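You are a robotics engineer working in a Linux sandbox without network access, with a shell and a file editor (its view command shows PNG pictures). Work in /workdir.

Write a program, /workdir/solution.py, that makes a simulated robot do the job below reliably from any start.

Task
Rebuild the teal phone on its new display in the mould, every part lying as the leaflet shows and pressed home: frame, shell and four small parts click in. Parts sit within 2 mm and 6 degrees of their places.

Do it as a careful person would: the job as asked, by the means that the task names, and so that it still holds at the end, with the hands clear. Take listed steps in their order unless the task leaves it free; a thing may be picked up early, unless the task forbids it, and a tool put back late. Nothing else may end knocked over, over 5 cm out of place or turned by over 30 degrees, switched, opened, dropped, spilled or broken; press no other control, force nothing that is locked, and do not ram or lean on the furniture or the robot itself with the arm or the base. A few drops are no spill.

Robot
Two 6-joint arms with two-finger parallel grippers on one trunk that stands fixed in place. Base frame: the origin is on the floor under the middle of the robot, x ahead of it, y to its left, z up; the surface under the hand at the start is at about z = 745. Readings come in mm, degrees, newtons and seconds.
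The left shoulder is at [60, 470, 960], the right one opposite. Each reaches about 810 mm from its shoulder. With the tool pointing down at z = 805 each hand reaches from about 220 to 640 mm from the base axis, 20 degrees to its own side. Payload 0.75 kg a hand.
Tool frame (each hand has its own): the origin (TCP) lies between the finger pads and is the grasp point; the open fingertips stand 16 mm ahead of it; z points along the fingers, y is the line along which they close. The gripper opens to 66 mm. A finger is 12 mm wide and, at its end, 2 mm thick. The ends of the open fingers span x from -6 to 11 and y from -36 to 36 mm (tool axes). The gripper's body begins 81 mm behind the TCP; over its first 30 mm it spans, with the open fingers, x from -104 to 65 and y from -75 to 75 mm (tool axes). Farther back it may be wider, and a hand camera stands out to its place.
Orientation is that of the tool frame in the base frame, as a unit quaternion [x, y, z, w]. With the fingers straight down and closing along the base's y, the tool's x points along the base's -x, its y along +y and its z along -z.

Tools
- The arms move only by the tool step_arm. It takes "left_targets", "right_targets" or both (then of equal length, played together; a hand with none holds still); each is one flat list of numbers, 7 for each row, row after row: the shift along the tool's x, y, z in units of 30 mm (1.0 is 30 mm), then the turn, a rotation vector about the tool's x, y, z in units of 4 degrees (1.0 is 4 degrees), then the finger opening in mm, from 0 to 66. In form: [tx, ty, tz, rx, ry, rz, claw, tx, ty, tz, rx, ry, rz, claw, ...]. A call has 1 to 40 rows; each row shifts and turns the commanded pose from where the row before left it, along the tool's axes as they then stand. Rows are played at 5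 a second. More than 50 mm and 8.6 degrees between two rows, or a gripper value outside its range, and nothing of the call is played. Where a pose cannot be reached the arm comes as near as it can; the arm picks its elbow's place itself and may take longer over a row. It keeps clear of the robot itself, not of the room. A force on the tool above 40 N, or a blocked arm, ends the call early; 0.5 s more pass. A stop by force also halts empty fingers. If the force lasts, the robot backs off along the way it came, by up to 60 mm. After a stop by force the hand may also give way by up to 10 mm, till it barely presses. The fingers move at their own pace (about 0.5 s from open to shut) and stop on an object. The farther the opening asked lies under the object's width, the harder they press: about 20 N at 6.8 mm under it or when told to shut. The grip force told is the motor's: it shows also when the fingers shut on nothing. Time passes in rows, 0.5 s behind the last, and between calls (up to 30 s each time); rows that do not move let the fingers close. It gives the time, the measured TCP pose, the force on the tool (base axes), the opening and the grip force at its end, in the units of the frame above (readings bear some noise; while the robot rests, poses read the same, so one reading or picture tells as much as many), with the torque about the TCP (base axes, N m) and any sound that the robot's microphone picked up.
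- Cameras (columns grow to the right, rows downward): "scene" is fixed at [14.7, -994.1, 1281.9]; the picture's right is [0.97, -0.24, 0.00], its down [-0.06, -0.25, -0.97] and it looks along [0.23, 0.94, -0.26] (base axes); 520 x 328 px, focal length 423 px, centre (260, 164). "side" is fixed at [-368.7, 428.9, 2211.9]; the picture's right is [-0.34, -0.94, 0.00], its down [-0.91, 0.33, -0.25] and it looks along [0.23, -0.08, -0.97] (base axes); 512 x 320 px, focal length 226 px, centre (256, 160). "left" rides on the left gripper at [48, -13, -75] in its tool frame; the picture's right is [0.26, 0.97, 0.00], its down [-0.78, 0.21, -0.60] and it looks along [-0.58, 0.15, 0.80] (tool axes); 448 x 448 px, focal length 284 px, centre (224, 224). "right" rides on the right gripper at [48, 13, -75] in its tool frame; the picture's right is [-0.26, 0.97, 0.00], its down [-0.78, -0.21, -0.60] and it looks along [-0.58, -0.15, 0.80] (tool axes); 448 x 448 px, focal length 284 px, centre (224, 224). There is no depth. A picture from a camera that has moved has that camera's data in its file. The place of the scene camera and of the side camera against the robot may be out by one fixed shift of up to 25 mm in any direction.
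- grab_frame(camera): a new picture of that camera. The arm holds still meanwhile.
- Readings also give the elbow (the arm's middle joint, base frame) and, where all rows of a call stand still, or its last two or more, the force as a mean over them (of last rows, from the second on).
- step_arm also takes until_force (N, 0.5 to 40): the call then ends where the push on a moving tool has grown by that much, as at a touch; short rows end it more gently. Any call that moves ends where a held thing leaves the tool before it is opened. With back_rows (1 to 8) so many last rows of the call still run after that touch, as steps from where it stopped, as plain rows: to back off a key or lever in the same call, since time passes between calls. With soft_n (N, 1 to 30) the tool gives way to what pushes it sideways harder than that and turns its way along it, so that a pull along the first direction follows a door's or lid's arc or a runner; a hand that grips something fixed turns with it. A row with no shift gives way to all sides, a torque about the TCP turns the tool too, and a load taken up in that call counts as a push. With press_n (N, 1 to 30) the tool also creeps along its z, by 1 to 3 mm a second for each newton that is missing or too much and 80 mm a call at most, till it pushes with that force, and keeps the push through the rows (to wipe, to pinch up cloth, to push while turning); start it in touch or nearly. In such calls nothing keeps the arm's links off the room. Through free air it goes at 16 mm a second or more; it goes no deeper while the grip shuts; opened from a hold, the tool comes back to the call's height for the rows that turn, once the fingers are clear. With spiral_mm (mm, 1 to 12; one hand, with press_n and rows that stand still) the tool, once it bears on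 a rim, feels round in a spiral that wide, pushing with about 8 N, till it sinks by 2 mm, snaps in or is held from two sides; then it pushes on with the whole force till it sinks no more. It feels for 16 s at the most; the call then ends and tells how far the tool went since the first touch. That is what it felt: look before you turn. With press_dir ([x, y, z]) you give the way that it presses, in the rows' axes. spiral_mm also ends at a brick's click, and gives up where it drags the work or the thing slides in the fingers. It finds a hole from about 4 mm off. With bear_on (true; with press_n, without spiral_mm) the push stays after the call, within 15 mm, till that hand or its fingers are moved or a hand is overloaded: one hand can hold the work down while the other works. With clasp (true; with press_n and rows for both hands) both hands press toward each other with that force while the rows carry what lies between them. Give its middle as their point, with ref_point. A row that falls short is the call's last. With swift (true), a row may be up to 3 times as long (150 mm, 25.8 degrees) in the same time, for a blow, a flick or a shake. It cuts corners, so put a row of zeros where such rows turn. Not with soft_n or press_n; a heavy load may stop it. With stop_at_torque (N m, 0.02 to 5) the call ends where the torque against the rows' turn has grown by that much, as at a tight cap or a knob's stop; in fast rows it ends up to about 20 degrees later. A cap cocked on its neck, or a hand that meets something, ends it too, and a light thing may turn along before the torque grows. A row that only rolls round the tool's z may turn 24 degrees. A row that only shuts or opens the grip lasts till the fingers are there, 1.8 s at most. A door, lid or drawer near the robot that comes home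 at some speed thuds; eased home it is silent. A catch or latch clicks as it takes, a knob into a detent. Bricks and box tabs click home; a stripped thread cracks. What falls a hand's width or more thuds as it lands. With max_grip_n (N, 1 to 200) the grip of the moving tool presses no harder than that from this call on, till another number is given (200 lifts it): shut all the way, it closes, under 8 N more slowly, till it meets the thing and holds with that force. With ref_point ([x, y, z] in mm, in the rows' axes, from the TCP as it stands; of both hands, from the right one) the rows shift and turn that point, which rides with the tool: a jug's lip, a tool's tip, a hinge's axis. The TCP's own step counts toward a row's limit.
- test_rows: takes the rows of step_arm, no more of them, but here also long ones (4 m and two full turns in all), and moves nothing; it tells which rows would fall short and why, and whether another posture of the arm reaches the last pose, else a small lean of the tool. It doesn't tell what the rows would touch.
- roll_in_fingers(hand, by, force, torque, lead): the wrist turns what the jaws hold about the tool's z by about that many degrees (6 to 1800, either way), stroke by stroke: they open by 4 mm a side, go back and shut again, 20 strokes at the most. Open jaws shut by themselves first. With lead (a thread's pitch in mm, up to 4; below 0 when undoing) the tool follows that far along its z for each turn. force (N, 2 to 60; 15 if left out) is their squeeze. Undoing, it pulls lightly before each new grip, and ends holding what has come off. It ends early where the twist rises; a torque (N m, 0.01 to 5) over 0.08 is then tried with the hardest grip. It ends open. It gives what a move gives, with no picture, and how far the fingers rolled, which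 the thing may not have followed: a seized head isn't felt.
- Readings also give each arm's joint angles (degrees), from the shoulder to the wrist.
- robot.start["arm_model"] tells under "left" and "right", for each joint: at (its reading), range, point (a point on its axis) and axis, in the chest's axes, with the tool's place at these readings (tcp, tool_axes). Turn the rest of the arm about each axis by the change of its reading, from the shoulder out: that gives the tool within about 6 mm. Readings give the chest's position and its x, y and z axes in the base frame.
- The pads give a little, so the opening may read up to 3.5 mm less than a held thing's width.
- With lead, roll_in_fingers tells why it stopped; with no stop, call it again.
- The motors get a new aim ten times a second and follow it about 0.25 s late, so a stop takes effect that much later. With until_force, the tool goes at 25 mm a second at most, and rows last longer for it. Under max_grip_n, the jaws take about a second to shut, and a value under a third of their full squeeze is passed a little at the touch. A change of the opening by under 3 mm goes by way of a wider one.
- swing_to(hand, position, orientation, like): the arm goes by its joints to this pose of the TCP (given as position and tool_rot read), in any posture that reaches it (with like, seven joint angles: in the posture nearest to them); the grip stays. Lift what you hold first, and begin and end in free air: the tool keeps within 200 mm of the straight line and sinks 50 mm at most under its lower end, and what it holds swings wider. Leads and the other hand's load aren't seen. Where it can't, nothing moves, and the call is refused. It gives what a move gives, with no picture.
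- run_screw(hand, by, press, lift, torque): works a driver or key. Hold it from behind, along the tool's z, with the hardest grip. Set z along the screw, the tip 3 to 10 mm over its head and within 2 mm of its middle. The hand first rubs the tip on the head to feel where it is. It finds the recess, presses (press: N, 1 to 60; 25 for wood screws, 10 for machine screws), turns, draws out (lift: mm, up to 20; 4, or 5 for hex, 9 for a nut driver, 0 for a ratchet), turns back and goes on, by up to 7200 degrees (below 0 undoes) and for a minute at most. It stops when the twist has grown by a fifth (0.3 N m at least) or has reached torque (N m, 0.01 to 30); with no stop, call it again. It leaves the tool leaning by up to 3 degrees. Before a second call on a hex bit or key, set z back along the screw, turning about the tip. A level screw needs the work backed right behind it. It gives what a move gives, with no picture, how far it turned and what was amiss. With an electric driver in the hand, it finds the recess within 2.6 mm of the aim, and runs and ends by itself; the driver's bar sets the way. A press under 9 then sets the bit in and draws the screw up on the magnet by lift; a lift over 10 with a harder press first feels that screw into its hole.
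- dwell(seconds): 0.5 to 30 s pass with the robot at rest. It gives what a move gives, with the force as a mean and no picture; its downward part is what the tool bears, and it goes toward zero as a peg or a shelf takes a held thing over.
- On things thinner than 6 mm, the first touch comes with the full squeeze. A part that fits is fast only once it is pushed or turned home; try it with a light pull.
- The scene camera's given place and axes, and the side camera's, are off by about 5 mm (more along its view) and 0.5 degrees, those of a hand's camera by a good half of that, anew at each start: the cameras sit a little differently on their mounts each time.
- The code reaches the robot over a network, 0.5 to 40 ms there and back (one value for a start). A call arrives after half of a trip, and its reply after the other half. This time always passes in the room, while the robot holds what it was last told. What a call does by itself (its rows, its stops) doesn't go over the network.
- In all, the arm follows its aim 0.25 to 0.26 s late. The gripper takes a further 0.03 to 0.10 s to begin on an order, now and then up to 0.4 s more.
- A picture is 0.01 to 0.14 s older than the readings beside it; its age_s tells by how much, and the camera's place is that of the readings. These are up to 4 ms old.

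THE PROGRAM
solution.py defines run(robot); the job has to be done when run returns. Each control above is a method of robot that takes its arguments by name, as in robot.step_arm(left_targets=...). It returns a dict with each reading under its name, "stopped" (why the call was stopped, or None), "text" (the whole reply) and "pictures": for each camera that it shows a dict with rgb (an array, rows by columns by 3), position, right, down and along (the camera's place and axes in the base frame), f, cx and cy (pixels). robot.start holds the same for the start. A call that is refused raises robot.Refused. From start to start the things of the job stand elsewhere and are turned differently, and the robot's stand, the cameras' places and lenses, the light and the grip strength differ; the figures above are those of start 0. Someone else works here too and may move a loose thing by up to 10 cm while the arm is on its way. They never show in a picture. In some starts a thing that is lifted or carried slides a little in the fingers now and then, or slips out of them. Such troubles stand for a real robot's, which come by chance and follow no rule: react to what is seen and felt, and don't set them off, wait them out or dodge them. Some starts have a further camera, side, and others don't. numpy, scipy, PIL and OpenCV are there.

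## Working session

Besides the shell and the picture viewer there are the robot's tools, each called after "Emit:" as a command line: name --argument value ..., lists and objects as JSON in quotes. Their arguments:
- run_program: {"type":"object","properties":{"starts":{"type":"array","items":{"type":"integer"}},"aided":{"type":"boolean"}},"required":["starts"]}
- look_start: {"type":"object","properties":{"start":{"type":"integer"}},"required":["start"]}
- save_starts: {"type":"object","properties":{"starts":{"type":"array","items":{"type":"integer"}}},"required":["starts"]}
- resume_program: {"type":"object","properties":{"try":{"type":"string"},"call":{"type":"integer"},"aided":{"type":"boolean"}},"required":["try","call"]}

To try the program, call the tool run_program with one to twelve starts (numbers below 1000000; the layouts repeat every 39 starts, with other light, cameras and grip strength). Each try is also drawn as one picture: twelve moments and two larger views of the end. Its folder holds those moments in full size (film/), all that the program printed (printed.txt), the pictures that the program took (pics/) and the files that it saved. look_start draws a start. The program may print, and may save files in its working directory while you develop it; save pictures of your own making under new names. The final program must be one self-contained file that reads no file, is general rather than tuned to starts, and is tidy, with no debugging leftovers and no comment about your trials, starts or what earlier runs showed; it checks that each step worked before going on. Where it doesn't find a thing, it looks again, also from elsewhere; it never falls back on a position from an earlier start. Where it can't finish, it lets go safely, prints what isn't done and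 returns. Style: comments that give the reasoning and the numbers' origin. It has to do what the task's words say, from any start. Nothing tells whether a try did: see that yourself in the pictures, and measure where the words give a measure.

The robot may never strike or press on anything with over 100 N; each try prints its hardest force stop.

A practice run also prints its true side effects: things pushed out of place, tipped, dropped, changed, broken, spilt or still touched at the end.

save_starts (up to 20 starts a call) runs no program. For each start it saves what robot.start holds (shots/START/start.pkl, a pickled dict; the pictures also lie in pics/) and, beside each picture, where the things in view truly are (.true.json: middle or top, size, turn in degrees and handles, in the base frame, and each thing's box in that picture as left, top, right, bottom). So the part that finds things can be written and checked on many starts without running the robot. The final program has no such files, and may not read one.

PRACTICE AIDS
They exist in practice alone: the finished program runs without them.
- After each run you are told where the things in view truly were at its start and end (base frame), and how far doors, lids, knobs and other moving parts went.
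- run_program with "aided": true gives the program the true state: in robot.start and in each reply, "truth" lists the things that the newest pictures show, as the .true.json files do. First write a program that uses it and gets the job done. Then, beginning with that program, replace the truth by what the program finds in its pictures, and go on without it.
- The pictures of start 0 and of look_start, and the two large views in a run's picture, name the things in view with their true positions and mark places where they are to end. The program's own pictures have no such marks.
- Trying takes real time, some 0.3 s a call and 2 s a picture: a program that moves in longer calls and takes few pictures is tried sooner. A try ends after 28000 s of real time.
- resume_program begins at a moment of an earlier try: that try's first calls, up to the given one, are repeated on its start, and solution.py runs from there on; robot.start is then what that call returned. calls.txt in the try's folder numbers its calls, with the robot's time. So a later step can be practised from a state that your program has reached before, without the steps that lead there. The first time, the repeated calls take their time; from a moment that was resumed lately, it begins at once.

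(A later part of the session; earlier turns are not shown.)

```bash
cd /workdir; cat src/f_hand.py src/g_bench.py
```

```text
# ---------------------------------------------------------------- the hands

# A finger as the hand camera shows it: tool x, distance out from the finger's inner face, tool z.
FINGER_EDGES = np.array([[(14.61, 15.36, -15), (8.08, 2.78, 15.83)], [(8.38, 0.02, 15.83), (-1.53, 0.02, 15.91)],
                         [(-1.53, 0.02, 15.91), (-17.7, 4.44, -30)]])
FINGER_BODY = np.array([(8.4, 0, 15.9), (8.1, 2.8, 15.9), (-1.5, 0, 15.9), (-1.5, 2.8, 15.9),
                        (22.4, 6.6, -52), (22.4, 30.5, -52), (-25.7, 6.6, -52), (-25.7, 30.5, -52)])
TIP = np.array([3.4, 0, 15.9])  # midway between the fingertips' ends


def on_finger(points, side, opening):
    return (points + (0, opening / 2, 0)) * (1, side, 1)


def gripping(place, yaw, height=0, lean=0):
    """The tool's pose with its fingertips at this height over a place."""
    return place @ flat(z=height, yaw=yaw) @ pose(axes=turn((0, lean, 0)) @ DOWN) @ pose(-TIP)


class Hand(Arm):
    """An arm with its camera, and what it has learnt from its pictures.

    The readings are off by millimetres and degrees, mostly because each joint's zero is off. A Kalman filter
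    follows these six errors together with the stations' places (x, y, z and yaw each). The waist's error is taken
    as nil, so each hand has places of its own."""

    def __init__(self, robot, side):
        super().__init__(robot, side)
        self.mount = inv(self.pose) @ View(robot.start['pictures'][side]).told
        self.bias, self.place, self.unsure = np.zeros(6), {}, set()  # unsure: stations that must be sought anew
        self.doubt = spread(0, 0.6, 0.6, 2.5, 2.5, 4, *[0] * 4 * len(STATIONS))
        self.free = []  # the joints' lags and the upward force (their friction) at each step of a free descent
        self.local = np.eye(4)  # what the last picture showed beyond the joints' errors

    @property
    def tool(self):
        """Where the tool truly is."""
        return self.local @ self.forward(self.joints(self.pose) + self.bias)

    @property
    def tip(self):
        return carry(self.tool, TIP)

    def look(self):
        self.local = np.eye(4)
        reply = self.robot.grab_frame(camera=self.side)
        self.listen(reply)
        view = View(reply['pictures'][self.side], self.tool @ self.mount)
        for side in (-1, 1):
            view.hide(carry(self.tool, on_finger(FINGER_BODY, side, self.opening)))
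        view.opening, view.fingers = self.grip, view.hidden.copy()
        if self.part:
            view.hide(corners(self.part, self.tool @ self.held))
        return view

    def loosen(self, station, shift, yaw, height=0):
        """Allow for a station having moved by about so much."""
        k = 6 + 4 * STATIONS.index(station)
        self.doubt[k:k + 4, k:k + 4] += spread(shift, shift, height, yaw)

    def fix(self, view, station, bodies):
        """Learn from a picture of a station, given as bodies in its own axes. Tells whether it was recognised."""
        pivot, place, k = pose(self.tip), self.place[station], 6 + 4 * STATIONS.index(station)
        effect = np.zeros((6, len(self.doubt)))  # how the station seems to move with each unknown
        effect[:, :6] = -self.gearing(self.joints(self.pose) + self.bias, self.tip)
        effect[:3, k:k + 3], effect[5, k + 3] = np.eye(3), 1
        effect[:3, k + 3] = np.cross((0, 0, np.pi / 180), self.tip - place[:3, 3])
        leeway = effect @ self.doubt @ effect.T + spread(0.3, 0.3, 0.3, 0.15, 0.15, 0.15)
        pixels = 2 * np.sqrt(np.trace(leeway[:3, :3])) * view.focal / (view.camera[2, 3] - TABLE) + 3
        reaches = [reach for reach in (16, 9) if reach < 1.5 * pixels] + [5, 2]
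        fit = align([view], [(slabs, place @ at) for slabs, at in bodies], range(len(bodies)), pivot, leeway, reaches)
        seen = twist(inv(pivot) @ fit.motion @ pivot)
        log('fix', station, reaches[0], fit.share, fit.count, seen, 'sd', np.sqrt(np.diag(fit.doubt)))
        view.entry.update(station=station, cam=inv(fit.motion @ place) @ view.camera, bodies=bodies, share=fit.share)
        if fit.share < 0.55 or fit.count < 12:
            return False
        gain = self.doubt @ effect.T @ np.linalg.inv(leeway)
        step, tool = gain @ seen, inv(fit.motion @ place) @ self.tool
        # Large steps are good only to first order, and the joints' errors change a little with posture.
        self.doubt += spread(*0.1 * step) - gain @ (leeway - fit.doubt) @ gain.T
        self.doubt[1:6, 1:6] += 0.01 ** 2 * np.eye(5)
        self.bias += step[:6]
        for name, change in zip(STATIONS, step[6:].reshape(-1, 4)):
            if name in self.place:
                self.place[name] = flat(*self.place[name][:3, 3] + change[:3], yaw_of(self.place[name]) + change[3])
        self.local = np.eye(4)
        self.local = self.place[station] @ tool @ inv(self.tool)
        view.camera = self.tool @ self.mount
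        return True

    def calibrate(self, views):
        """Fit the camera's place on the hand to the fingers' outlines. Gives the share of them that it explains."""
        steps = np.linspace(0.12, 0.88, 12)[:, None, None]
        samples = (FINGER_EDGES[:, 0] * (1 - steps) + FINGER_EDGES[:, 1] * steps).reshape(-1, 3)
        ahead = samples + 0.01 * np.tile(FINGER_EDGES[:, 1] - FINGER_EDGES[:, 0], (len(steps), 1))
        prior, change = np.diag(1 / np.square([3, 3, 3, 0.3, 0.3, 0.3])), np.zeros(6)
        for reach in (30, 20, 12, 6, 3, 3):
            slopes, found = [], []
            for view, side in ((view, side) for view in views for side in (-1, 1)):
                def pixels(points, extra=0):
                    return view.pixels(carry(inv(self.mount @ untwist(change + extra)), on_finger(points, side, view.opening)))
                at = pixels(samples)
                normals = (pixels(ahead) - at)[:, ::-1] * (-side, side)
                normals /= norm(normals, axis=1, keepdims=True)
                shift, strength = dark_edge(view.image, at, normals, reach)
                keep = (strength > 1.2) & np.all((at > 2) & (at < view.size - 3), 1)
                slopes.append(np.array([((pixels(samples, k) - at) * normals).sum(1) * 100 for k in np.eye(6) / 100]).T[keep])
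                found.append(shift[keep])
            slopes, found, step = np.concatenate(slopes), np.concatenate(found), np.zeros(6)
            for width in np.geomspace(reach, max(reach / 8, 0.3), 8):
                weighted = slopes.T / (1 + ((found - slopes @ step) / width) ** 2) / width ** 2
                step = np.linalg.solve(weighted @ slopes + prior, weighted @ found - prior @ change)
            change += step
        share = np.sum(np.abs(found - slopes @ step) < 0.5) / (2 * len(views) * len(samples))
        if share > 0.75:
            self.mount = self.mount @ untwist(change)
        return share

    def lag(self):
        """How far each joint trails its command."""
        return self.joints(self.command) - self.joints(self.pose)

    def aim(self, goal):
        """The command that brings the tool to goal if the joints trail their commands as they do now."""
        return self.forward(self.joints(inv(self.local) @ goal) - self.bias + self.lag())

    def move(self, goal, pace=45, rest=0, **options):
        rows = self.line(self.aim(goal), pace)
        self.play(rows + rows[-1:] * rest, **options)

    def travel(self, goal, clear=TABLE + 110, pace=45, **options):
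        """Go to a pose far off, keeping the fingertips at least this high on the way."""
        start, end = self.command, self.aim(goal)
        rows = []
        for stop in (flat(z=max(0, clear - self.tip[2])) @ start, flat(z=max(0, clear - carry(goal, TIP)[2])) @ end, end):
            if norm(twist(inv(self.command) @ stop)) > 1e-6:
                rows += self.line(stop, pace)
                self.command = stop
        self.command = start
        self.play(rows + [end], **options)

    def fingers(self, opening, force=200):
        self.grip = float(np.clip(opening, 0, 66))
        self.play([self.command], max_grip_n=force)

    def bearings(self, point):
        """Level directions at a point, inward and sideways, and how far the tool goes each way for a mm of descent.

        On this slant shoulder, elbow and waist all keep turning one way, so none of them sticks. Going inward
        at twice the rate, the shoulder would stand still."""
        outward, reach = self.outward(point), norm((point - self.shoulder)[:2])
        elbow_alone = np.tan(np.arccos(min(reach / (norm(UPPER_ARM) + FOREARM), 0.97)))
        return np.array([-outward, self.mirror * np.cross((0, 0, 1), outward)]), np.array([min(0.3, elbow_alone / 2), 0.2])

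    def slant(self, point):
        ways, rates = self.bearings(point)
        return rates @ ways - (0, 0, 1)

    def above(self, goal, height):
        return flat(*-height * self.slant(goal[:3, 3])) @ goal

    def edge_down(self, drop, aside):
        """One short step down, and as nearly so far aside as no joint has to turn back for."""
        ways, rates = self.bearings(self.tip)
        self.swing(flat(*np.clip(ways @ aside, 0, 2.2 * drop * rates) @ ways - (0, 0, drop)) @ self.command)

    def run_in(self, goal, height):
        """Come down from some 15 mm higher to this height over goal, which takes up the slack in the joints."""
        self.swing(self.aim(self.above(goal, height + 7)))
        self.swing(self.aim(self.above(goal, height)))
        self.free = [np.r_[self.lag(), self.force[2]]]

    def bearing(self):
        """How hard the hand bears on something. Friction alone reads as about 2.4 N on the way down."""
        return self.force[2] - np.clip(np.median(self.free, 0)[6], 2, 3.5)

    def creep(self, goal, height=0, slanting=True):
        """Come down towards goal, to this height over it or until something bears or clicks. Gives the height left."""
        target, clicks = carry(goal, TIP), self.clicks
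        slant = self.slant(goal[:3, 3]) if slanting else np.array([0, 0, -1])
        for _ in range(25):
            left = self.tip[2] - target[2]
            if left < height + 0.35 or self.bearing() > 2.5 or self.clicks != clicks:
                break
            if slanting and left > 2:
                self.free.append(np.r_[self.lag(), self.force[2]])
            drop = np.clip(0.55 * (left - height), 0.9, 4)
            self.edge_down(drop, drop * slant + 0.7 * (target - left * slant - self.tip))
        return self.tip[2] - target[2]

    def push(self, force):
        """Make the fingertips push straight down with this much more force."""
        torques = -force * self.gearing(self.joints(self.pose), carry(self.pose, TIP))[2] * 180 / np.pi / 1000
        self.swing(self.forward(self.joints(self.command) + torques / STIFFNESS))

    def relax(self):
        """After a descent, take every joint's command back to the middle of its stiction: no push is left."""
        lags = np.median(self.free[-4:], 0)[:6] - STICTION * (self.mirror, 1, 1, 0, -1, self.mirror)
        self.swing(self.forward(self.joints(self.pose) + lags))

    def rise(self, height):
        """Go up from the relaxed state. The first millimetres are by shoulder and wrist alone, which is straightest."""
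        start, step = self.tip[2], np.array([0, -0.4, 0, 0, 0.35, 0])
        joints = self.joints(self.command) - STICTION * (0, 1, 0, 0, 0, 0)
        for count in range(1, 5):
            self.swing(self.forward(joints + step * count))
            if self.tip[2] > start + 4:
                break
        self.swing(flat(z=start + height - self.tip[2]) @ self.forward(self.joints(self.command) - STICTION * (0, 0, 1, 0, 0, 0)))

    def vantage(self, point, distance):
        """A tool pose that shows point in the free part of the picture, leaning outward as far as reach demands."""
        outward = self.outward(point)
        ray = self.mount[:3, :3] @ (0, -0.2, 1)
        for lean in range(0, 60, 5):
            axes = turn((0, 0, np.degrees(np.arctan2(outward[1], outward[0])))) @ turn((0, -lean, 0)) @ DOWN
            tool = pose(point - axes @ (self.mount[:3, 3] + distance * ray / norm(ray)), axes)
            if self.spare(tool) > 35:
                break
        return tool


# ---------------------------------------------------------------- what is where

LYING = spread(1.5, 1.5, 0.02, 0.02, 0.02, 5)  # leeway of a part that lies flat where it is expected
PROPPED = spread(1.5, 1.5, 1.5, 6, 6, 5)  # and of one that may lean on something
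NAMES = dict(panels='panel rest', modules='module rest', mould='mould', display='display', frame='mid frame',
             vib='vibration motor', selfie='selfie camera', ear='earpiece', main='main board', shield='shield lid',
             cam='main camera', charge='charging board', speaker='loudspeaker', jack='headphone jack', batt='battery',
             shell='shell', glass='camera glass')


class Bench:
    """Which parts lie on or by each station, posed in its axes; and how the hands find them."""

    def __init__(self):
        self.parts = {station: {part: flat(*at, PEDESTAL) for part, at in parts.items()}
                      for station, parts in WAITING.items()}

    def station_of(self, part):
        return next((station for station in STATIONS if part in self.parts[station]), None)

    def bodies(self, station, without=None):
        lying = [(SHAPES[part], at) for part, at in self.parts[station].items() if part != without]
        return [(SHAPES[station], np.eye(4))] + lying + [(SHAPES['posts'], np.eye(4))] * (station == 'mould')

    def sight(self, hand, station, near, half):
        """Seek a station in a new picture, within half of a point. Tells whether it was found."""
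        view, bodies = hand.look(), self.bodies(station)
        yaws = np.arange(-180, 0 if station == 'mould' else 180, 8)  # the bare mould looks the same both ways round
        place, score = search(view, bodies, near, 0.7 * PEDESTAL, radius(station) + 12, half, yaws, 3)
        log('sight', station, score, place[:3, 3], yaw_of(place))
        if score < 0.4:
            return False
        hand.loosen(station, 15, 6, 0 if station in hand.place else 3)
        hand.place[station] = flat(*place[:2, 3], hand.place.get(station, place)[2, 3], yaw_of(place))
        return hand.fix(view, station, bodies)

    def locate(self, hand, station, spot):
        """Look over a spot, and then round about it, until the station is found; then look again from right over it."""
        hand.grip = hand.grip if hand.part else 66
        for aside in ((0, 0), (-60, 100), (-60, -100), (100, 0), (0, 0)):
            near = np.r_[np.add(spot, aside), TABLE]
            hand.travel(hand.vantage(near, 330))
            if self.sight(hand, station, near, 220):
                hand.travel(hand.vantage(hand.place[station][:3, 3], 250))
                if hand.fix(hand.look(), station, self.bodies(station)):
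                    hand.unsure.discard(station)
                    return
        raise Trouble(f'the {NAMES[station]} was not found')

    def watch(self, hand, station, without=None):
        """Take a picture at a station and learn from it, leaving out a part that may have moved.

        Gives the view, its camera posed in the station's axes, and whether the station was recognised."""
        view = hand.look()
        if without:
            view.hide(corners(without, hand.place[station] @ self.parts[station][without]))
        hand.loosen(station, 0.2, 0.1)
        known = hand.fix(view, station, self.bodies(station))
        view.hidden, view.camera = view.fingers, inv(hand.place[station]) @ view.camera
        return view, known

    def confirm(self, hand, station, without=None):
        """Watch a station that has to be there."""
        view, known = self.watch(hand, station, without)
        if not known:
            hand.unsure.add(station)
            raise Trouble(f'the {NAMES[station]} is not where it was')
        return view

    def measure(self, views, station, part, at, leeway, reaches=(7, 3, 2)):
        """Fit one part, expected at this pose in a station's axes, in pictures. Gives its pose and the fit."""
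        bodies = self.bodies(station, part)
        fit = align(views, bodies + [(SHAPES[part], at)], [len(bodies)], at, leeway, reaches)
        log('measure', part, fit.share, fit.count, twist(inv(at) @ fit.motion @ at))
        return fit.motion @ at, fit

    def follow_phone(self, view):
        """The phone has some play between the mould's posts: measure where it now lies."""
        lying = self.parts['mould']
        fit = align([view], self.bodies('mould'), range(1, len(lying) + 1), np.eye(4), spread(0.3, 0.3, 0.02, 0.02, 0.02, 0.2), (2, 2))
        log('phone', fit.share, twist(fit.motion))
        if fit.share > 0.6:
            lying.update({part: fit.motion @ at for part, at in lying.items()})

    def floor(self, station, point):
        """The height of the uppermost face under a point at a station."""
        return max([0] + [at[2, 3] + slab.z1 for slabs, at in self.bodies(station) for slab in slabs if not slab.wall
                          and np.all(np.abs(carry(inv(at), point)[:2] - slab.plan[:2]) < np.divide(slab.plan[2:4], 2))])

    def seek(self, hand, part, last):
        """Find a part that has gone astray near its last known pose, and list it with the nearest station."""
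        hand.grip, refuted = 66, []
        for aside in ((0, 0), (0, 70), (0, -70), (-60, 0), (60, 0), (0, 150), (0, -150), (0, 0)):
            spot = np.r_[last[:2, 3] + aside, TABLE + 8]
            hand.travel(hand.vantage(spot, 160 + 2 * radius(part)), max_grip_n=200)
            view = hand.look()
            view.entry['tag'] = 'stray'
            for station, place in hand.place.items():  # known things of like size would pass for it
                for slabs, at in self.bodies(station):
                    for slab in slabs:
                        if slab.edges and 0.6 < slab.radius / radius(part) < 1.6 and (radius(part) < 50 or station != 'mould'):
                            view.hide(carry(place @ at, slab.corners))
            for guess in refuted:
                view.hide(corners(part, guess))
            for score, guess in sightings(view, part, spot, 120):
                log('guess', part, score, guess[:3, 3], yaw_of(guess))
                if score > 0.45 and all(norm((guess - other)[:2, 3]) > 6 for other in refuted):
                    if self.examine(hand, part, guess, yaw_of(last)):
                        return
                    refuted.append(guess)
        raise Stuck(f'the {NAMES[part]} was not found')

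    def examine(self, hand, part, guess, last_yaw):
        """Look at a guess closely from two sides. If the part is there, note how it lies."""
        station = min(hand.place, key=lambda name: norm((hand.place[name] - guess)[:2, 3]))
        outward, face = hand.outward(guess[:3, 3]), flat(z=SHAPES[part][0].z1)
        views, across, moments = [], 0, 0
        for side in (-80, 80):
            over = gripping(flat(*guess[:2, 3], TABLE), np.degrees(np.arctan2(outward[1], outward[0])) + side, 50 + radius(part) / 2)
            if hand.spare(over) < 5:
                return False
            hand.travel(over @ flat(x=12), TABLE + 45)
            view = self.watch(hand, station)[0]
            score, at = sightings(view, part, (inv(hand.place[station]) @ guess)[:3, 3], 22)[0]
            log('close', part, score, at[:3, 3], yaw_of(at))
            if score < 0.45:
                return False
            # The part's middle is where the two lines of sight come nearest to each other.
            ray = (at @ face - view.camera)[:3, 3]
            square = np.eye(3) - np.outer(ray, ray) / (ray @ ray)
            views, across, moments = views + [view], across + square, moments + square @ view.camera[:3, 3]
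        at = flat(*np.linalg.solve(across, moments), yaw_of(at)) @ inv(face)
        at, fit = self.measure(views, station, part, at, spread(2, 2, 2, 8, 8, 6), (9, 5, 3, 2))
        if fit.share < 0.45:
            return False
        expected = last_yaw - yaw_of(hand.place[station])
        at = at @ flat(yaw=expected + wrap(yaw_of(at) - expected, REPEATS.get(part, 360)) - yaw_of(at))
        lying = flat(*at[:2, 3], self.floor(station, at[:3, 3]), yaw_of(at))
        log('STRAY', part, station, at[:3, 3], turn_of(flat(yaw=-yaw_of(at)) @ at), yaw_of(at), 'floor', lying[2, 3], truth(part))
        self.parts[station][part] = lying if np.abs(corners(part, at) - corners(part, lying)).max() < 1.5 else at
        return True


def sightings(view, part, centre, half):
    """The best match of a part within half of a point, against each of the usual backdrops; the best one first."""
    scale = np.clip(radius(part) / 25, 0.6, 2)
    found = [search(view, [(SHAPES[part], np.eye(4))], centre, SHAPES[part][0].z1, radius(part) + 5 * scale, half,
                    np.arange(0, REPEATS.get(part, 360), 7.5), scale, ground)[::-1] for ground in (GREEN, BLUE, GREY)]
    return sorted(found, key=lambda one: -one[0])
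```

```bash
cd /workdir; cat src/h_job.py src/z_dev.py
```

```text
# ---------------------------------------------------------------- the job

# The steps in the leaflet's order.
# host, at: what a part lies on, and where. yaw: 0 or 180 grips across its width, 90 along its length.
# depth: how far the fingertips stay over its underside (enough to clear the pockets' 1.1 mm rims, where it is thick enough).
# lead: the height over its place at which it meets its guides. stop: the height down to which it goes freely while held.
Step = namedtuple('Step', 'part host at yaw depth lead stop clicks')
STEPS = [Step('display', 'mould', (0, 0, 23), 0, -1.4, 4.5, 0, False),
         Step('frame', 'display', (0, 0, 2.05), 0, -0.9, 3.5, 1.3, True),
         Step('vib', 'frame', (-55.4, 18.6, 1.2), 180, 1.8, 1.1, 0, False),
         Step('selfie', 'frame', (-55.4, -15, 1.5), 180, 1.7, 1.1, 0, False),
         Step('ear', 'frame', (-55.4, 2.05, 1), 90, 1.7, 1.1, 0, False),
         Step('main', 'frame', (-34.35, 0, 1), 180, -0.6, 3.5, 2, False),
         Step('shield', 'main', (-3, -9, 1.25), 180, 0.5, 1.8, 1.3, True),
         Step('cam', 'main', (-5.1, 14.05, 1.1), 90, 1.4, 0.8, 0, True),
         Step('charge', 'frame', (49.55, 2.1, 1.3), 0, -0.7, 3.2, 2, False),
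         Step('speaker', 'frame', (49.7, -18.5, 1.4), 90, 2, 1.1, 0, True),
         Step('jack', 'frame', (52.3, 20.05, 1.3), 0, 2, 1.1, 0, False),
         Step('batt', 'frame', (8.55, 0, 1.5), 0, 2, 1.1, 0, False),
         Step('shell', 'frame', (0, 0, 1.5), 0, 2, 3, 1, True),
         Step('glass', 'shell', (-39.5, 14, 6.55), 180, 1.1, 0.8, 0, True)]

# Neither hand reaches both the module rest and the mould where they stand, so both are slid here for the work.
WORK = dict(mould=flat(285, -38, TABLE, -90), modules=flat(440, -280, TABLE, -90))
EXPECTED = dict(panels=(500, 340), mould=(530, 120), modules=(500, -130))  # where to look first


def level(place):
    return flat(*place[:3, 3], yaw_of(place))


def width(step):
    return SHAPES[step.part][0].plan[2 if step.yaw % 180 else 3]


class Job:
    def __init__(self, robot):
        self.bench, self.left, self.right = Bench(), Hand(robot, 'left'), Hand(robot, 'right')
        self.busy, self.home, self.done = None, {}, []
        self.gripped = None  # the held part's pose in the tool when it was gripped, or last seen to have slid

    def use(self, hand):
        """Only one hand is over the work at a time; the other waits far to its own side."""
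        if self.busy not in (hand, None):
            self.busy.travel(pose((330, -420 * self.busy.mirror, 950), DOWN))
        self.busy = hand
        return hand

    def prepare(self):
        for hand in (self.left, self.right):
            for x, y in ((350, 400), (430, 330), (330, 250)):
                hand.swing(pose((x, -y * hand.mirror, 950), DOWN))
                views = []
                for opening in (40, 66):
                    hand.fingers(opening)
                    views.append(hand.look())
                if hand.calibrate(views) > 0.75:
                    break
        for station, hand in (('panels', self.left), ('mould', self.left), ('modules', self.right)):
            self.bench.locate(self.use(hand), station, EXPECTED[station])
            self.home[station] = hand.place[station]
        self.slide(self.right, 'modules', WORK['modules'])
        self.slide(self.left, 'mould', WORK['mould'])
        self.right.place['mould'] = self.left.place['mould']
        self.right.loosen('mould', 15, 6, 3)
        self.right.unsure.add('mould')

    def slide(self, hand, station, goal):
        """Slide a station over the table: a rest by the fingertips' friction on a bare spot, the heavier mould gripped."""
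        if station != 'mould':
            handle, yaw, span = ((48, -52, 4.3), 90, 0) if station == 'modules' else ((0, -45, 4.1), 90, 0)
        elif 'display' in self.done:
            handle, yaw, span = (0, 0, 23), 0, 59
        else:
            handle, yaw, span = (-20, 0, 17.5), 0, 44

        def tool(place, lean):
            return gripping(place @ flat(*handle), yaw, 0, lean)

        start = self.use(hand).place[station]
        goal = flat(*goal[:2, 3], start[2, 3], yaw_of(goal))
        lean = max(range(-40, 41, 5), key=lambda a: min(30, *(hand.spare(tool(p, a)) for p in (start, goal))) - abs(a) / 10)
        hand.grip = opening = min(span + 14, 66) if span else 30
        hand.travel(hand.above(tool(start, lean), 40))
        self.bench.confirm(hand, station)
        start = hand.place[station]
        hand.run_in(tool(start, lean), 20)
        left = hand.creep(tool(start, lean), 0 if span else -3)
        hand.relax()
        lag = hand.lag()
        if span:
            hand.fingers(0)
        log('slide', station, lean, left, hand.opening)
        end, press = tool(goal, lean), 2 if span else 4
        hand.play([hand.command] * 2, press_n=press)
        hand.move(flat(z=hand.tool[2, 3] - end[2, 3]) @ end, 10, 8, press_n=press)
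        for _ in range(3):
            miss = (end - hand.tool)[:3, 3] * (1, 1, 0)
            log('slid', twist(inv(end) @ hand.tool), hand.force, hand.opening)
            if norm(miss) < 12:
                break
            further = flat(*0.8 * miss) @ hand.command
            hand.play(hand.line(further, 5) + [further] * 10, press_n=press)
        hand.swing(hand.forward(hand.joints(hand.pose) + lag))  # the arm is wound up by some 30 mm: unwind it first
        hand.fingers(opening)
        hand.rise(40)
        self.bench.locate(hand, station, goal[:2, 3])
        log('now', station, hand.place[station][:3, 3], yaw_of(hand.place[station]), hand.bias)

    def seat(self, step):
        """A part's place in the mould's axes."""
        return self.bench.parts['mould'].get(step.host, np.eye(4)) @ flat(*step.at)

    def pick(self, hand, step):
        bench, part = self.bench, step.part
        station = bench.station_of(part)
        lying = bench.parts[station]

        def goal():
            place = hand.place[station] @ lying[part]  # only a large part's tilt can be seen well enough to follow it
            return gripping(place if radius(part) > 14 else level(place), yaw, step.depth)

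        def check(without=None):
            view, known = bench.watch(hand, station, without)
            at, fit = bench.measure([view], station, part, lying[part], LYING)
            if not known and fit.share < 0.6:
                hand.unsure.add(station)
                raise Trouble(f'the {NAMES[station]} is not where it was')
            if fit.share < 0.35:
                raise Astray(hand.place[station] @ lying.pop(part))
            lying[part] = at

        yaw = step.yaw
        if hand.spare(goal()) < 25:
            yaw = max((yaw, yaw - 180), key=lambda a: hand.spare(gripping(hand.place[station] @ lying[part], a)))
        hand.grip = min(66, width(step) + (12 if abs(lying[part][2, 3] - PEDESTAL) < 0.5 else 7))
        hand.travel(hand.above(goal(), 32), TABLE + 45, max_grip_n=200)
        check(part)
        hand.run_in(goal(), 14)
        check()
        left = hand.creep(goal(), 0.15)
        if hand.bearing() < 2.5 or left > 2.5:  # else the fingertips are on what the part lies on, and best stay there
            hand.relax()
        log('at part', part, twist(inv(goal()) @ hand.tool), left, hand.bearing())
        hand.fingers(0, 8)
        if hand.bearing() > 0:
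            hand.relax()
        if not -2.5 < hand.opening - width(step) < 1.5:
            hand.fingers(width(step) + 8)
            hand.rise(30)
            raise Astray(hand.place[station] @ lying.pop(part))
        bench.watch(hand, station, part)
        # The fingers centre and square the part; only its place along them and its pitch are as it lay.
        upright = pose(axes=gripping(np.eye(4), yaw)[:3, :3].T)
        x, _, z, _, pitch, _ = twist(inv(hand.tool) @ hand.place[station] @ lying.pop(part) @ inv(upright))
        hand.part, hand.held, hand.span = part, pose((x, 0, z), turn((0, pitch, 0))) @ upright, hand.opening
        self.gripped = hand.held
        log('gripped', hand.opening - width(step), x - TIP[0], z - TIP[2] - step.depth, pitch)
        hand.rise(28)

    def check_grip(self, hand):
        """Take a picture at the mould, and see how the held part sits in the fingers."""
        view = self.bench.confirm(hand, 'mould')
        tool = inv(hand.place['mould']) @ hand.tool
        axes = np.kron(np.eye(2), self.gripped[:3, :3].T)
        (firm, as_gripped), (slid, as_slid) = (
            self.bench.measure([view], 'mould', hand.part, tool @ self.gripped, axes @ leeway @ axes.T)
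            for leeway in (spread(0.3, 0.1, 0.2, 0.3, 1, 0.3), spread(3, 0.1, 2, 0.3, 6, 0.3)))
        # A looser fit always gains a few edge points by chance; only a clear gain means that the part has slid.
        if as_slid.share > 0.5 and as_slid.count > 1.3 * as_gripped.count + 4:
            hand.held = self.gripped = inv(tool) @ slid
            log('SLID', hand.part)
        elif as_gripped.share > 0.5:
            hand.held = inv(tool) @ firm

    def put(self, hand, step):
        """Set the held part into its place. A landing is good to about 0.5 mm, so it may take a few."""
        def goal(height=0):
            return flat(z=height) @ hand.place['mould'] @ self.seat(step) @ inv(hand.held)

        def miss():
            return (inv(hand.place['mould'] @ self.seat(step)) @ hand.tool @ hand.held)[:3, 3]

        clicks = self.clicks()
        hand.travel(hand.above(goal(step.lead), 32), TABLE + 45, 25)
        for tries_left in range(4, -1, -1):
            self.check_grip(hand)
            hand.run_in(goal(step.lead), 14)
            self.check_grip(hand)
            hand.creep(goal(step.lead))
            log('at lead', step.part, miss(), hand.bearing())
            if self.clicks() == clicks:
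                hand.creep(goal(), -1, False)
            log('down', miss(), hand.bearing())
            for _ in range(4 if step.clicks else 1):
                if self.clicks() == clicks and hand.bearing() < 7:
                    hand.push(1.5)
                    log('  push', miss(), hand.bearing())
            hand.relax()
            log('relaxed', miss(), hand.bearing())
            self.check_grip(hand)
            aside, high = np.abs(miss()[:2]).max(), miss()[2] - step.stop
            log('seen', miss(), truth(step.part))
            if self.clicks() > clicks or aside < 0.4 or aside < 1 and high < 0.6 or not tries_left:
                break
            hand.rise(28)
        hand.part = None
        hand.fingers(width(step) + 6.5)
        self.bench.parts['mould'][step.part] = self.seat(step)
        hand.rise(22)

    def clicks(self):
        return self.left.clicks + self.right.clicks

    def inspect(self, hand, step):
        """Measure a part in the mould from two opposite sides. Gives how far its corners lie beside and over their places."""
        lying, views = self.bench.parts['mould'], []
        hand.grip = 66
        for yaw in (step.yaw, step.yaw - 180):
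            hand.travel(gripping(hand.place['mould'] @ self.seat(step), yaw, 22 + radius(step.part) / 2) @ flat(x=12), TABLE + 45)
            views.append(self.bench.confirm(hand, 'mould', step.part))
        lying.pop(step.part)
        if lying:
            self.bench.follow_phone(views[-1])
        at, fit = self.bench.measure(views, 'mould', step.part, self.seat(step), PROPPED)
        if fit.share < 0.45:
            raise Astray(hand.place['mould'] @ self.seat(step))
        lying[step.part] = at
        off = corners(step.part, inv(self.seat(step)) @ at) - corners(step.part, np.eye(4))
        log('INSPECT', step.part, fit.share, twist(inv(self.seat(step)) @ at), np.abs(off[:, :2]).max(), off[:, 2].max(), truth(step.part))
        return np.abs(off[:, :2]).max(), off[:, 2].max()

    def press(self, hand, step, clicks):
        """Press on a part's middle with the shut fingertips until so many clips hold. Too much force springs a clip again."""
        top = max(slab.z1 for slab in SHAPES[step.part] if not slab.wall and norm(slab.plan[:2]) < 1)
        goal = gripping(level(hand.place['mould'] @ self.bench.parts['mould'][step.part]), step.yaw - 180, top)
        hand.travel(hand.above(goal, 28), TABLE + 45)
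        hand.fingers(0)
        hand.run_in(goal, 10)
        hand.creep(goal, -3)
        log('touch', step.part, hand.tip - carry(goal, TIP), hand.bearing())
        for _ in range(8 if radius(step.part) > 50 else 4):
            if self.clicks() < clicks:
                hand.push(1.5)
                log('  press', hand.tip - carry(goal, TIP), hand.bearing())
        hand.relax()
        hand.rise(22)

    def fit(self, step):
        """Do one step of the leaflet, and see that it is done."""
        bench, part = self.bench, step.part
        hand = self.use(self.left if part in WAITING['panels'] else self.right)
        clicks, presses, last = self.clicks() + step.clicks, 0, None
        for _ in range(24):
            try:
                for station in sorted(hand.unsure):
                    bench.locate(hand, station, hand.place[station][:2, 3])
                if hand.part:
                    presses = 0
                    self.put(hand, step)
                elif not bench.station_of(part):
                    bench.seek(hand, part, last)
                elif bench.station_of(part) != 'mould' or norm((bench.parts['mould'][part] - self.seat(step))[:3, 3]) > 5:
                    self.reach_for(hand, step)
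                    self.pick(hand, step)
                else:
                    aside, high = self.inspect(hand, step)
                    at = bench.parts['mould'][part]
                    if self.clicks() >= clicks and (step.clicks or aside < 1.2 and high < 1.0):
                        bench.parts['mould'][part] = flat(*at[:2, 3], self.seat(step)[2, 3], yaw_of(at))
                        self.done.append(part)
                        return
                    if self.clicks() < clicks and aside < 1.5 and presses < 2:
                        presses += 1
                        self.press(hand, step, clicks)
                    else:
                        log('AGAIN', part)
                        self.pick(hand, step)
            except Trouble as trouble:
                log('TROUBLE', part, type(trouble).__name__, trouble.args[0][:3, 3] if isinstance(trouble, Astray) else trouble)
                if isinstance(trouble, Astray):
                    last = trouble.args[0]
                hand.swing(flat(z=max(15, TABLE + 70 - hand.tip[2])) @ hand.pose)
        raise Stuck(f'the {NAMES[part]} could not be fitted')

    def reach_for(self, hand, step):
        """Get ready to fetch a part: pull its rest nearer if need be, and look at the mould, which a panel will hide."""
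        station = self.bench.station_of(step.part)
        lying = hand.place[station] @ self.bench.parts[station][step.part]
        short = 45 - hand.spare(gripping(level(lying), step.yaw, 30))
        if short > 5 and station == 'panels':
            self.slide(hand, station, flat(*-(short + 15) * hand.outward(lying[:3, 3])) @ hand.place[station])
        if step.part in ('display', 'shell', 'glass') and station != 'mould':
            hand.travel(hand.above(gripping(hand.place['mould'] @ self.seat(step), step.yaw), 60), TABLE + 80)
            self.bench.confirm(hand, 'mould')

    def tidy(self):
        for station, hand in (('panels', self.left), ('mould', self.left), ('modules', self.right)):
            if norm((hand.place[station] - self.home[station])[:2, 3]) > 20:
                self.slide(hand, station, self.home[station])
        self.use(None)
import pickle,time
LOG=[];HANDS={}
def fmt(a):
    if isinstance(a,np.ndarray):return '['+' '.join(f'{x:.2f}' if abs(x)<10 else f'{x:.1f}' for x in a.ravel())+']'
    return f'{a:.2f}' if isinstance(a,(float,np.floating)) else str(a)
CALLS=[0,0.]
def log(*a):
    s=f'{CALLS[0]} {CALLS[1]:.0f}s '+' '.join(fmt(x) for x in a);LOG.append(dict(k='log',s=s))
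    with open('log.txt','a') as f:f.write(s+'\n')
_note=Arm.note
def note(self,reply):
    _note(self,reply)
    if reply is self.robot.start and not hasattr(self,'command'):return
    CALLS[0]+=1;CALLS[1]=reply['t']
    extra=[l for l in reply['text'].split('\n') if not l.startswith(('t:','truth','picture','left_','right_','chest ','left joints','right joints'))]
    if extra or reply.get('stopped'):log('TEXT',extra,reply.get('stopped'))
    LOG.append(dict(k='arm',n=CALLS[0],t=reply['t'],h=self.side,pose=self.pose,tool=self.tool,cmd=self.command,F=self.force,M=np.array(reply[self.side+'_torque']),q=reply[self.side+'_joint angles'],op=self.opening,grip=self.grip,ff=reply[self.side+'_finger_force']))
Arm.note=note
_look=Hand.look
def look(self):
    v=_look(self);CALLS[0]+=1
    v.entry=dict(k='pic',n=CALLS[0],h=self.side,pic=dict(rgb=np.rint(v.image**2-12).astype(np.uint8),f=v.focal,cx=224,cy=224,position=v.told[:3,3],right=v.told[:3,0],down=v.told[:3,1],along=v.told[:3,2]),cam=v.camera,hidden=np.packbits(v.hidden),tool=self.tool,pose=self.pose,mount=self.mount,op=self.opening,tag='')
    LOG.append(v.entry);return v
Hand.look=look
_listen=Arm.listen
def listen(self,reply):
    _listen(self,reply)
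    if reply.get('truth') and reply.get('pictures'):
        T=reply['truth'];T=T['things'] if isinstance(T,dict) else T
        LOG.append(dict(k='truth',n=CALLS[0]+1,things=T))
        for t in T:TRUTH[t['name']]=t
Arm.listen=listen
TRUTH={}
TN=dict(display='small display',frame='mid frame',vib='vibration motor',selfie='selfie camera',ear='earpiece',main='main board',shield='shield lid',cam='main camera',charge='charging board',speaker='loudspeaker',jack='headphone jack',batt='slim battery',shell='teal phone shell',glass='camera glass')
def truth(part):
    t=TRUTH.get(TN[part]);return 'T' if t is None else f"T {t['centre']} yaw {t['yaw']} tilt {t.get('tilt')} {t.get('foot_top_z')}"

def save(job,name):
    rb=job.left.robot;st={}
    for h in(job.left,job.right):st[h.side]={k:v for k,v in h.__dict__.items() if k!='robot'}
    st['job']={k:v for k,v in job.__dict__.items() if k not in('left','right','bench')};st['parts']=job.bench.parts;st['calls']=list(CALLS)
    pickle.dump(st,open(f'state_{name}.pkl','wb'));log('SAVED',name)
def restore(robot,path):
    st=pickle.load(open(path,'rb'));job=Job.__new__(Job);job.__dict__.update(st['job']);job.bench=Bench();job.bench.parts=st['parts'];CALLS[:]=st['calls']
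    for side in('left','right'):
        h=Hand.__new__(Hand);h.__dict__.update(st[side]);h.robot=robot;setattr(job,side,h)
    return job
def dump():
    names={id(v):k for k,v in SHAPES.items()}
    for e in LOG:
        if 'bodies' in e:e['bodies']=[(names.get(id(s),s),p) for s,p in e['bodies']]
    pickle.dump(LOG,open('log.pkl','wb'))
```

```bash
cd /workdir; ls runs | tail -30; ls runs/028_start43; cat mm.py; cat al.py; cat lg.sh; cat sh.py
```

```text
022_start2
023_start0
023_start2
024_start2
025_start0
025_start2
026_start0
026_start12
026_start2
027_start0
027_start12
027_start2
027_start26
027_start29
027_start31
028_start0
028_start12
028_start2
028_start26
028_start29
028_start31
028_start40
028_start42
028_start43
028_start44
029_start12
029_start26
029_start29
029_start31
029_start42
calls.txt
film
film.png
log.pkl
log.txt
pics
printed.txt
solution.py
# mm.py scale cols crop run:call ...
from sh import *
sc=float(sys.argv[1]);cr=[0,0,448,448] if sys.argv[3]=='-' else [int(x) for x in sys.argv[3].split(',')];ims=[];C={}
for a in sys.argv[4:]:
    r,n=a.split(':');ov=n.endswith('o');n=int(n.rstrip('o'));r=r.replace('_','_start')
    if r not in C:C={r:[e for e in load(r) if e['k']=='pic']}
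    e=min(C[r],key=lambda e:abs(e['n']-n));v=viewof(e)
    im=overlay(v,bod(e),sc=sc) if ov and 'bodies' in e else cv2.resize(rgb(v.image),None,fx=sc,fy=sc,interpolation=cv2.INTER_CUBIC if sc>=1 else cv2.INTER_AREA)
    if not ov:im=(255*(im/255.)**.75).astype(np.uint8)
    ims.append(label(im[int(cr[1]*sc):int(cr[3]*sc),int(cr[0]*sc):int(cr[2]*sc)].copy(),f"{r[-2:]}:{e['n']}"))
mont(ims,int(sys.argv[2]))
# al.py run a b : arm log between calls
from sh import *
L=load(sys.argv[1].replace('_','_start'));a,b=int(sys.argv[2]),int(sys.argv[3])
class R:start={'chest position':[0,0,959.9]}
for e in L:
    if e['k']=='arm' and a<=e['n']<=b:
        A=Arm.__new__(Arm);A.shoulder=np.array([60,-470 if e['h']=='right' else 470,959.9])
        print(e['n'],np.round(carry(e['tool'],TIP),1),'F',e['F'],'op',e['op'],e['ff'],'lag',np.round(A.joints(e['cmd'])-A.joints(e['pose']),2))
    if e['k']=='truth' and a<=e['n']<=b and len(sys.argv)>4:
        print(e['n'],[(t['name'][-7:],t['centre'],t['tilt']) for t in e['things'] if any(k in t['name'] for k in sys.argv[4:])])
#!/bin/sh
# lg.sh RUN pattern
grep -E "$2" runs/$1/log.txt | sed -E 's/^([0-9]+) [0-9]+s /\1 /; s/(\.[0-9])[0-9]/\1/g; s/the right tool went since the first touch//; s/\] None/]/' | cut -c1-${3:-130}
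# usage: sh.py run scale cols crop(x0,y0,x1,y1|-) overlay(0/1) calls...   (negative = from the end)
from dev import *
def load(run):return pickle.load(open(f'runs/{run}/log.pkl','rb'))
def viewof(e):
    v=View(e['pic'],e['cam']);v.hidden=np.unpackbits(e['hidden']).reshape(448,448);return v
def bod(e):return [(SHAPES[s] if isinstance(s,str) else s,p) for s,p in e['bodies']]
if __name__=='__main__':
    P=[e for e in load(sys.argv[1]) if e['k']=='pic'];sc=float(sys.argv[2]);cr=[0,0,448,448] if sys.argv[4]=='-' else [int(x) for x in sys.argv[4].split(',')]
    ims=[]
    for a in sys.argv[6:]:
        a=int(a);e=P[a] if a<0 else min(P,key=lambda e:abs(e['n']-a));v=viewof(e)
        im=overlay(v,bod(e),sc=sc) if sys.argv[5]=='1' and 'bodies' in e else cv2.resize(rgb(v.image),None,fx=sc,fy=sc,interpolation=cv2.INTER_CUBIC if sc>=1 else cv2.INTER_AREA)
        ims.append(label(im[int(cr[1]*sc):int(cr[3]*sc),int(cr[0]*sc):int(cr[2]*sc)].copy(),str(e['n'])))
    mont(ims,int(sys.argv[3]))
```

View /workdir/start0/pics/000_side.png

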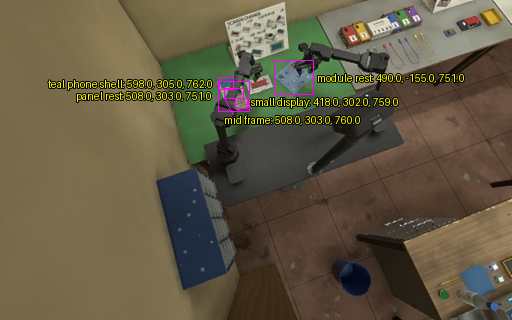

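```bash
cd /workdir; cat dev.py; for s in 0 2 43 44 40; do echo == $s; grep -E "fix mould" runs/028_start$s/log.txt | awk '{printf "%s:%s/%s ", $1,$6,$7}' | sed 's/0\././g' | fold -w 220; echo; done; cat shots/0/pics/*right*.true.json 2>/dev/null | head -c 1500; ls shots/0 shots/0/pics
```

```text
import pickle,json,sys,time,glob,os
for f in ['a_base','b_arm','c_model','d_things','e_vision','f_hand','g_bench']: exec(open(f'/workdir/src/{f}.py').read())
PL={'vib':(-78,-78),'ear':(-32,-78),'selfie':(14,-78),'jack':(66,-78),'glass':(80,-22),'speaker':(28,-22),'shield':(-26,-22),'cam':(-78,-22),'main':(-72,56),'charge':(-16,56),'batt':(58,56)}
PP={'display':(0,-90),'frame':(0,0),'shell':(0,90)}
def group(n):
    if n=='mould': return [(SHAPES[n],np.eye(4))]
    return [(SHAPES[n],np.eye(4))]+[(SHAPES[k],flat(*xy,13)) for k,xy in (PL if n=='modules' else PP).items()]
def rough_hide(v,h):
    P=np.array([[[0,135],[140,128],[140,168],[10,448],[0,448]],[[312,172],[292,204],[335,448],[448,448],[448,240]]])
    if h=='right':P[...,0]=447-P[...,0]
    cv2.fillPoly(v.hidden,[P[0]],1);cv2.fillPoly(v.hidden,[P[1]],1);v.hidden=cv2.dilate(v.hidden,np.ones((9,9)))
def rgb(im): return np.clip(im**2-12,0,255).astype(np.uint8)[...,::-1].copy()
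def overlay(v,bodies,wanted=None,sc=2,ground=GREEN):
    im=cv2.resize(rgb(v.image),None,fx=sc,fy=sc,interpolation=cv2.INTER_CUBIC)
    e=Edges(v,bodies,range(len(bodies)) if wanted is None else wanted,2)
    if len(e.points):
        f,w=e.match(np.zeros(len(e.points)),.7)
        for p,k in zip(e.pixels,w):
            cv2.circle(im,tuple(np.rint(((p+.5)*sc-.5)*16).astype(int)),12,(0,255,0) if k>.15 else (0,0,255),-1,cv2.LINE_AA,4)
    return im
def mont(ims,cols,out='/workdir/v/a.png'):
    h=max(i.shape[0] for i in ims);w=max(i.shape[1] for i in ims)
    M=np.zeros(((len(ims)+cols-1)//cols*h,cols*w,3),np.uint8)
    for k,i in enumerate(ims):
        r,c=divmod(k,cols);M[r*h:r*h+i.shape[0],c*w:c*w+i.shape[1]]=i
    cv2.imwrite(out,M)
def label(im,t): cv2.putText(im,t,(3,13),0,.45,(0,255,255),1);return im
np.set_printoptions(suppress=True,precision=2,linewidth=160)
== 0
16:1.00/269 18:.96/248 46:.96/196 67:1.00/291 69:.97/276 71:.97/177 92:1.00/23 95:1.00/63 106:1.00/72 112:1.00/117 114:.97/126 132:1.00/43 135:1.00/63 145:1.00/74 151:1.00/119 153:.97/126 156:.99/607 158:.96/634 175:.90/
172 178:.89/154 187:.96/138 193:.94/215 195:.84/491 214:.91/215 217:.93/205 227:.81/170 233:.78/250 235:.83/499 254:.65/362 257:.61/251 267:.58/206 273:.54/270 276:.93/660 278:.86/645 280:.56/295 282:.70/272 284:.67/337 
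287:.61/299 304:.57/300 306:.77/271 308:.50/245 311:.93/657 313:.87/648 315:.51/262 318:.92/646 320:.87/641 322:.51/260 325:.93/646 327:.87/644 329:.52/263 332:.93/656 334:.87/639 336:.52/262 339:.92/636 341:.86/635 343:
.52/265 346:.92/654 348:.87/635 350:.52/272 353:.94/650 355:.87/646 357:.52/260 360:.92/651 362:.86/634 364:.51/258 367:.94/658 369:.83/619 371:.53/284 374:.93/648 376:.87/640 378:.52/274 381:.94/673 383:.85/631 385:.53/
267 388:.93/649 390:.86/638 392:.52/277 395:.93/648 397:.85/630 399:.52/268 402:.92/660 404:.86/635 406:.52/268 409:.93/646 411:.85/629 413:.52/266 416:.92/656 418:.85/628 420:.52/268 423:.94/651 425:.87/639 427:.51/264 
430:.93/646 432:.87/639 434:.51/260 
== 2
16:1.00/272 18:.95/242 47:.95/195 68:1.00/286 70:.98/279 72:.98/183 89:1.00/25 92:1.00/68 103:1.00/71 109:1.00/120 111:.95/124 130:1.00/25 133:.99/83 143:1.00/75 147:1.00/45 150:1.00/40 160:1.00/76 165:1.00/117 167:.95/1
22 181:1.00/120 183:.95/126 186:.93/568 188:.85/537 230:.90/180 233:.91/175 244:.97/172 248:.92/193 251:.92/177 263:.95/167 268:.95/245 270:.86/555 289:.87/215 292:.87/206 303:.82/191 308:.90/299 310:.85/493 329:.75/390 
332:.72/284 343:.66/226 349:.69/326 351:.85/430 368:.99/222 371:.94/191 382:.79/237 387:.89/354 389:.82/516 407:.89/536 410:.93/405 421:.84/341 426:.69/416 428:.63/529 446:.68/420 448:.63/526 467:.65/540 470:.58/452 479:
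.61/387 484:.62/497 486:.72/556 506:.94/276 509:.83/223 519:.79/195 524:.54/200 527:.64/690 529:.58/647 531:.59/202 533:.65/520 538:.39/138 542:.49/210 544:.64/335 546:.53/287 550:.59/211 552:.70/556 556:.59/492 
== 43
16:.87/246 18:.87/230 46:.87/185 70:.81/233 72:.83/237 74:.96/178 92:1.00/24 95:1.00/66 108:.97/68 114:1.00/125 116:.99/136 134:1.00/25 137:1.00/78 148:1.00/74 154:1.00/122 156:.99/137 159:.98/590 161:.94/587 180:.91/172
 183:.94/164 193:.92/145 199:.94/226 201:.90/528 220:.89/212 223:.92/207 236:.90/190 241:.84/270 243:.85/496 263:.75/369 266:.70/264 276:.60/209 282:.71/349 284:.89/422 302:1.00/212 305:1.00/196 315:.76/223 321:.94/364 3
23:.82/503 344:.95/507 347:.96/405 359:.75/283 365:.80/479 367:.67/573 383:.83/497 385:.72/612 408:.74/571 411:.69/482 419:.60/377 424:.64/501 426:.80/596 445:.93/249 448:.85/200 457:.84/176 461:.83/187 464:.89/220 475:.
80/174 481:.91/287 483:.79/667 501:.75/668 504:.63/305 512:.68/242 517:.80/498 519:.74/645 536:.95/496 539:.92/425 550:.88/329 555:.90/538 557:.79/798 559:.90/467 562:.84/408 570:.87/341 575:.94/504 578:.89/407 589:.88/3
30 595:.76/455 597:.72/717 616:.65/317 619:.70/355 631:.62/334 637:.71/603 639:.69/651 662:.66/547 690:.64/533 701:.65/542 716:.66/537 737:1.00/25 740:1.00/63 752:.83/63 756:1.00/25 759:1.00/23 776:.81/60 780:.49/31 
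== 44
16:.99/259 18:.97/252 47:.95/200 67:.96/279 69:.94/267 71:.99/180 90:1.00/25 93:1.00/64 105:1.00/72 111:1.00/118 113:1.00/129 131:1.00/24 134:1.00/64 144:1.00/73 150:1.00/120 152:1.00/128 165:1.00/124 167:1.00/132 170:.9
7/576 172:.90/567 189:.93/196 192:.93/189 205:.95/190 210:.96/267 212:.88/524 231:.87/241 234:.88/237 244:.87/232 250:.86/335 252:.89/513 271:.77/440 274:.69/308 284:.67/279 290:.68/352 292:.86/419 310:.99/252 313:1.00/2
33 323:.94/303 328:.94/393 330:.87/538 350:.91/566 353:.93/426 364:.88/373 370:.89/554 372:.78/657 391:.86/538 393:.78/656 407:.87/552 409:.79/664 429:.78/675 432:.72/584 441:.67/447 447:.72/606 449:.79/602 466:.92/273 4
69:.91/259 480:.81/206 486:.90/341 488:.83/684 495:.77/371 505:.70/568 511:.88/300 527:.79/420 
== 40
16:1.00/283 18:.96/260 46:1.00/216 66:.99/289 68:.99/270 70:.97/182 87:1.00/27 90:1.00/69 102:1.00/76 108:1.00/122 110:1.00/131 128:1.00/49 131:.99/88 142:1.00/79 147:1.00/119 149:1.00/131 152:.98/568 154:.87/534 171:.95
/201 174:.94/189 186:.96/174 192:.97/252 194:.90/526 213:.89/226 216:.92/227 226:.82/208 232:.80/296 234:.90/522 254:.79/422 257:.75/293 266:.74/247 272:.75/351 274:.86/432 276:.78/382 279:.71/350 288:.71/242 293:.77/384
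 296:.77/331 309:.75/249 313:.78/345 316:.76/302 328:.74/256 334:.76/374 336:.85/408 354:.99/237 357:.94/218 381:.83/301 383:.73/308 387:.70/465 389:.82/454 393:.64/294 395:.76/374 399:.72/140 401:.75/250 405:.74/300 407
:.59/235 413:.91/324 415:.78/493 421:.73/425 423:.82/365 
{"time_s": 0.0, "things": [{"name": "small display", "centre": [418.0, 302.0, 759.0], "size": [128.0, 59.0, 2.0], "yaw": -89.0, "tilt": 0, "foot_top_z": [758.0, 760.0]}, {"name": "earpiece", "centre": [405.0, -158.0, 760.0], "size": [7.0, 14.0, 4.0], "yaw": -66.0, "tilt": 0, "foot_top_z": [758.0, 762.0], "box": [209, 142, 221, 155]}, {"name": "selfie camera", "centre": [424.0, -200.0, 760.0], "size": [8.0, 8.0, 5.0], "yaw": -66.0, "tilt": 0, "foot_top_z": [758.0, 763.0], "box": [182, 167, 191, 176]}, {"name": "vibration motor", "centre": [387.0, -116.0, 760.0], "size": [9.0, 9.0, 4.0], "yaw": -66.0, "tilt": 0, "foot_top_z": [758.0, 762.0], "box": [242, 119, 250, 128]}, {"name": "main board", "centre": [511.0, -67.0, 759.0], "size": [28.0, 50.0, 2.0], "yaw": -66.0, "tilt": 0, "foot_top_z": [758.0, 760.0], "box": [284, 186, 321, 221]}, {"name": "charging board", "centre": [534.0, -118.0, 760.0], "size": [20.0, 22.0, 4.0], "yaw": -66.0, "tilt": 0, "foot_top_z": [758.0, 762.0], "box": [258, 217, 278, 234]}, {"name": "headphone jack", "centre": [445.0, -247.0, 760.0], "size": [14.0, 7.0, 4.0], "yaw": -66.0, "tilt": 0, "foot_top_z": [758.0, 762.0], "box": [152, 189, 164, 199]}, {"name": "slim battery", "centre": [564.0, -185.0, 760.0], "size": [53.0, 43.0, 5.0], "yaw": -66.0, "tilt": 0, "foot_top_z": [758.0, 763.0], "box": [205, 233, 250, 268]}, {"name": "mid frame", "centre": [508.0, 303.0, 760.0], "size": [128.0, 59.0, 5.0], "yaw": -89.0, "tilt": 0, "foot_top_z": [758.0, 763.0]},shots/0:
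pics
start.pkl

shots/0/pics:
000_left.json
000_left.png
000_left.true.json
000_right.json
000_right.png
000_right.true.json
000_scene.json
000_scene.png
000_scene.true.json
000_side.json
000_side.png
000_side.true.json
```

```bash
cd /workdir; python3 mm.py 1.25 3 - 028_0:273o 028_0:308o 028_43:616o 028_43:780o 028_2:524o 028_43:716o
```

```text
(no output)
```

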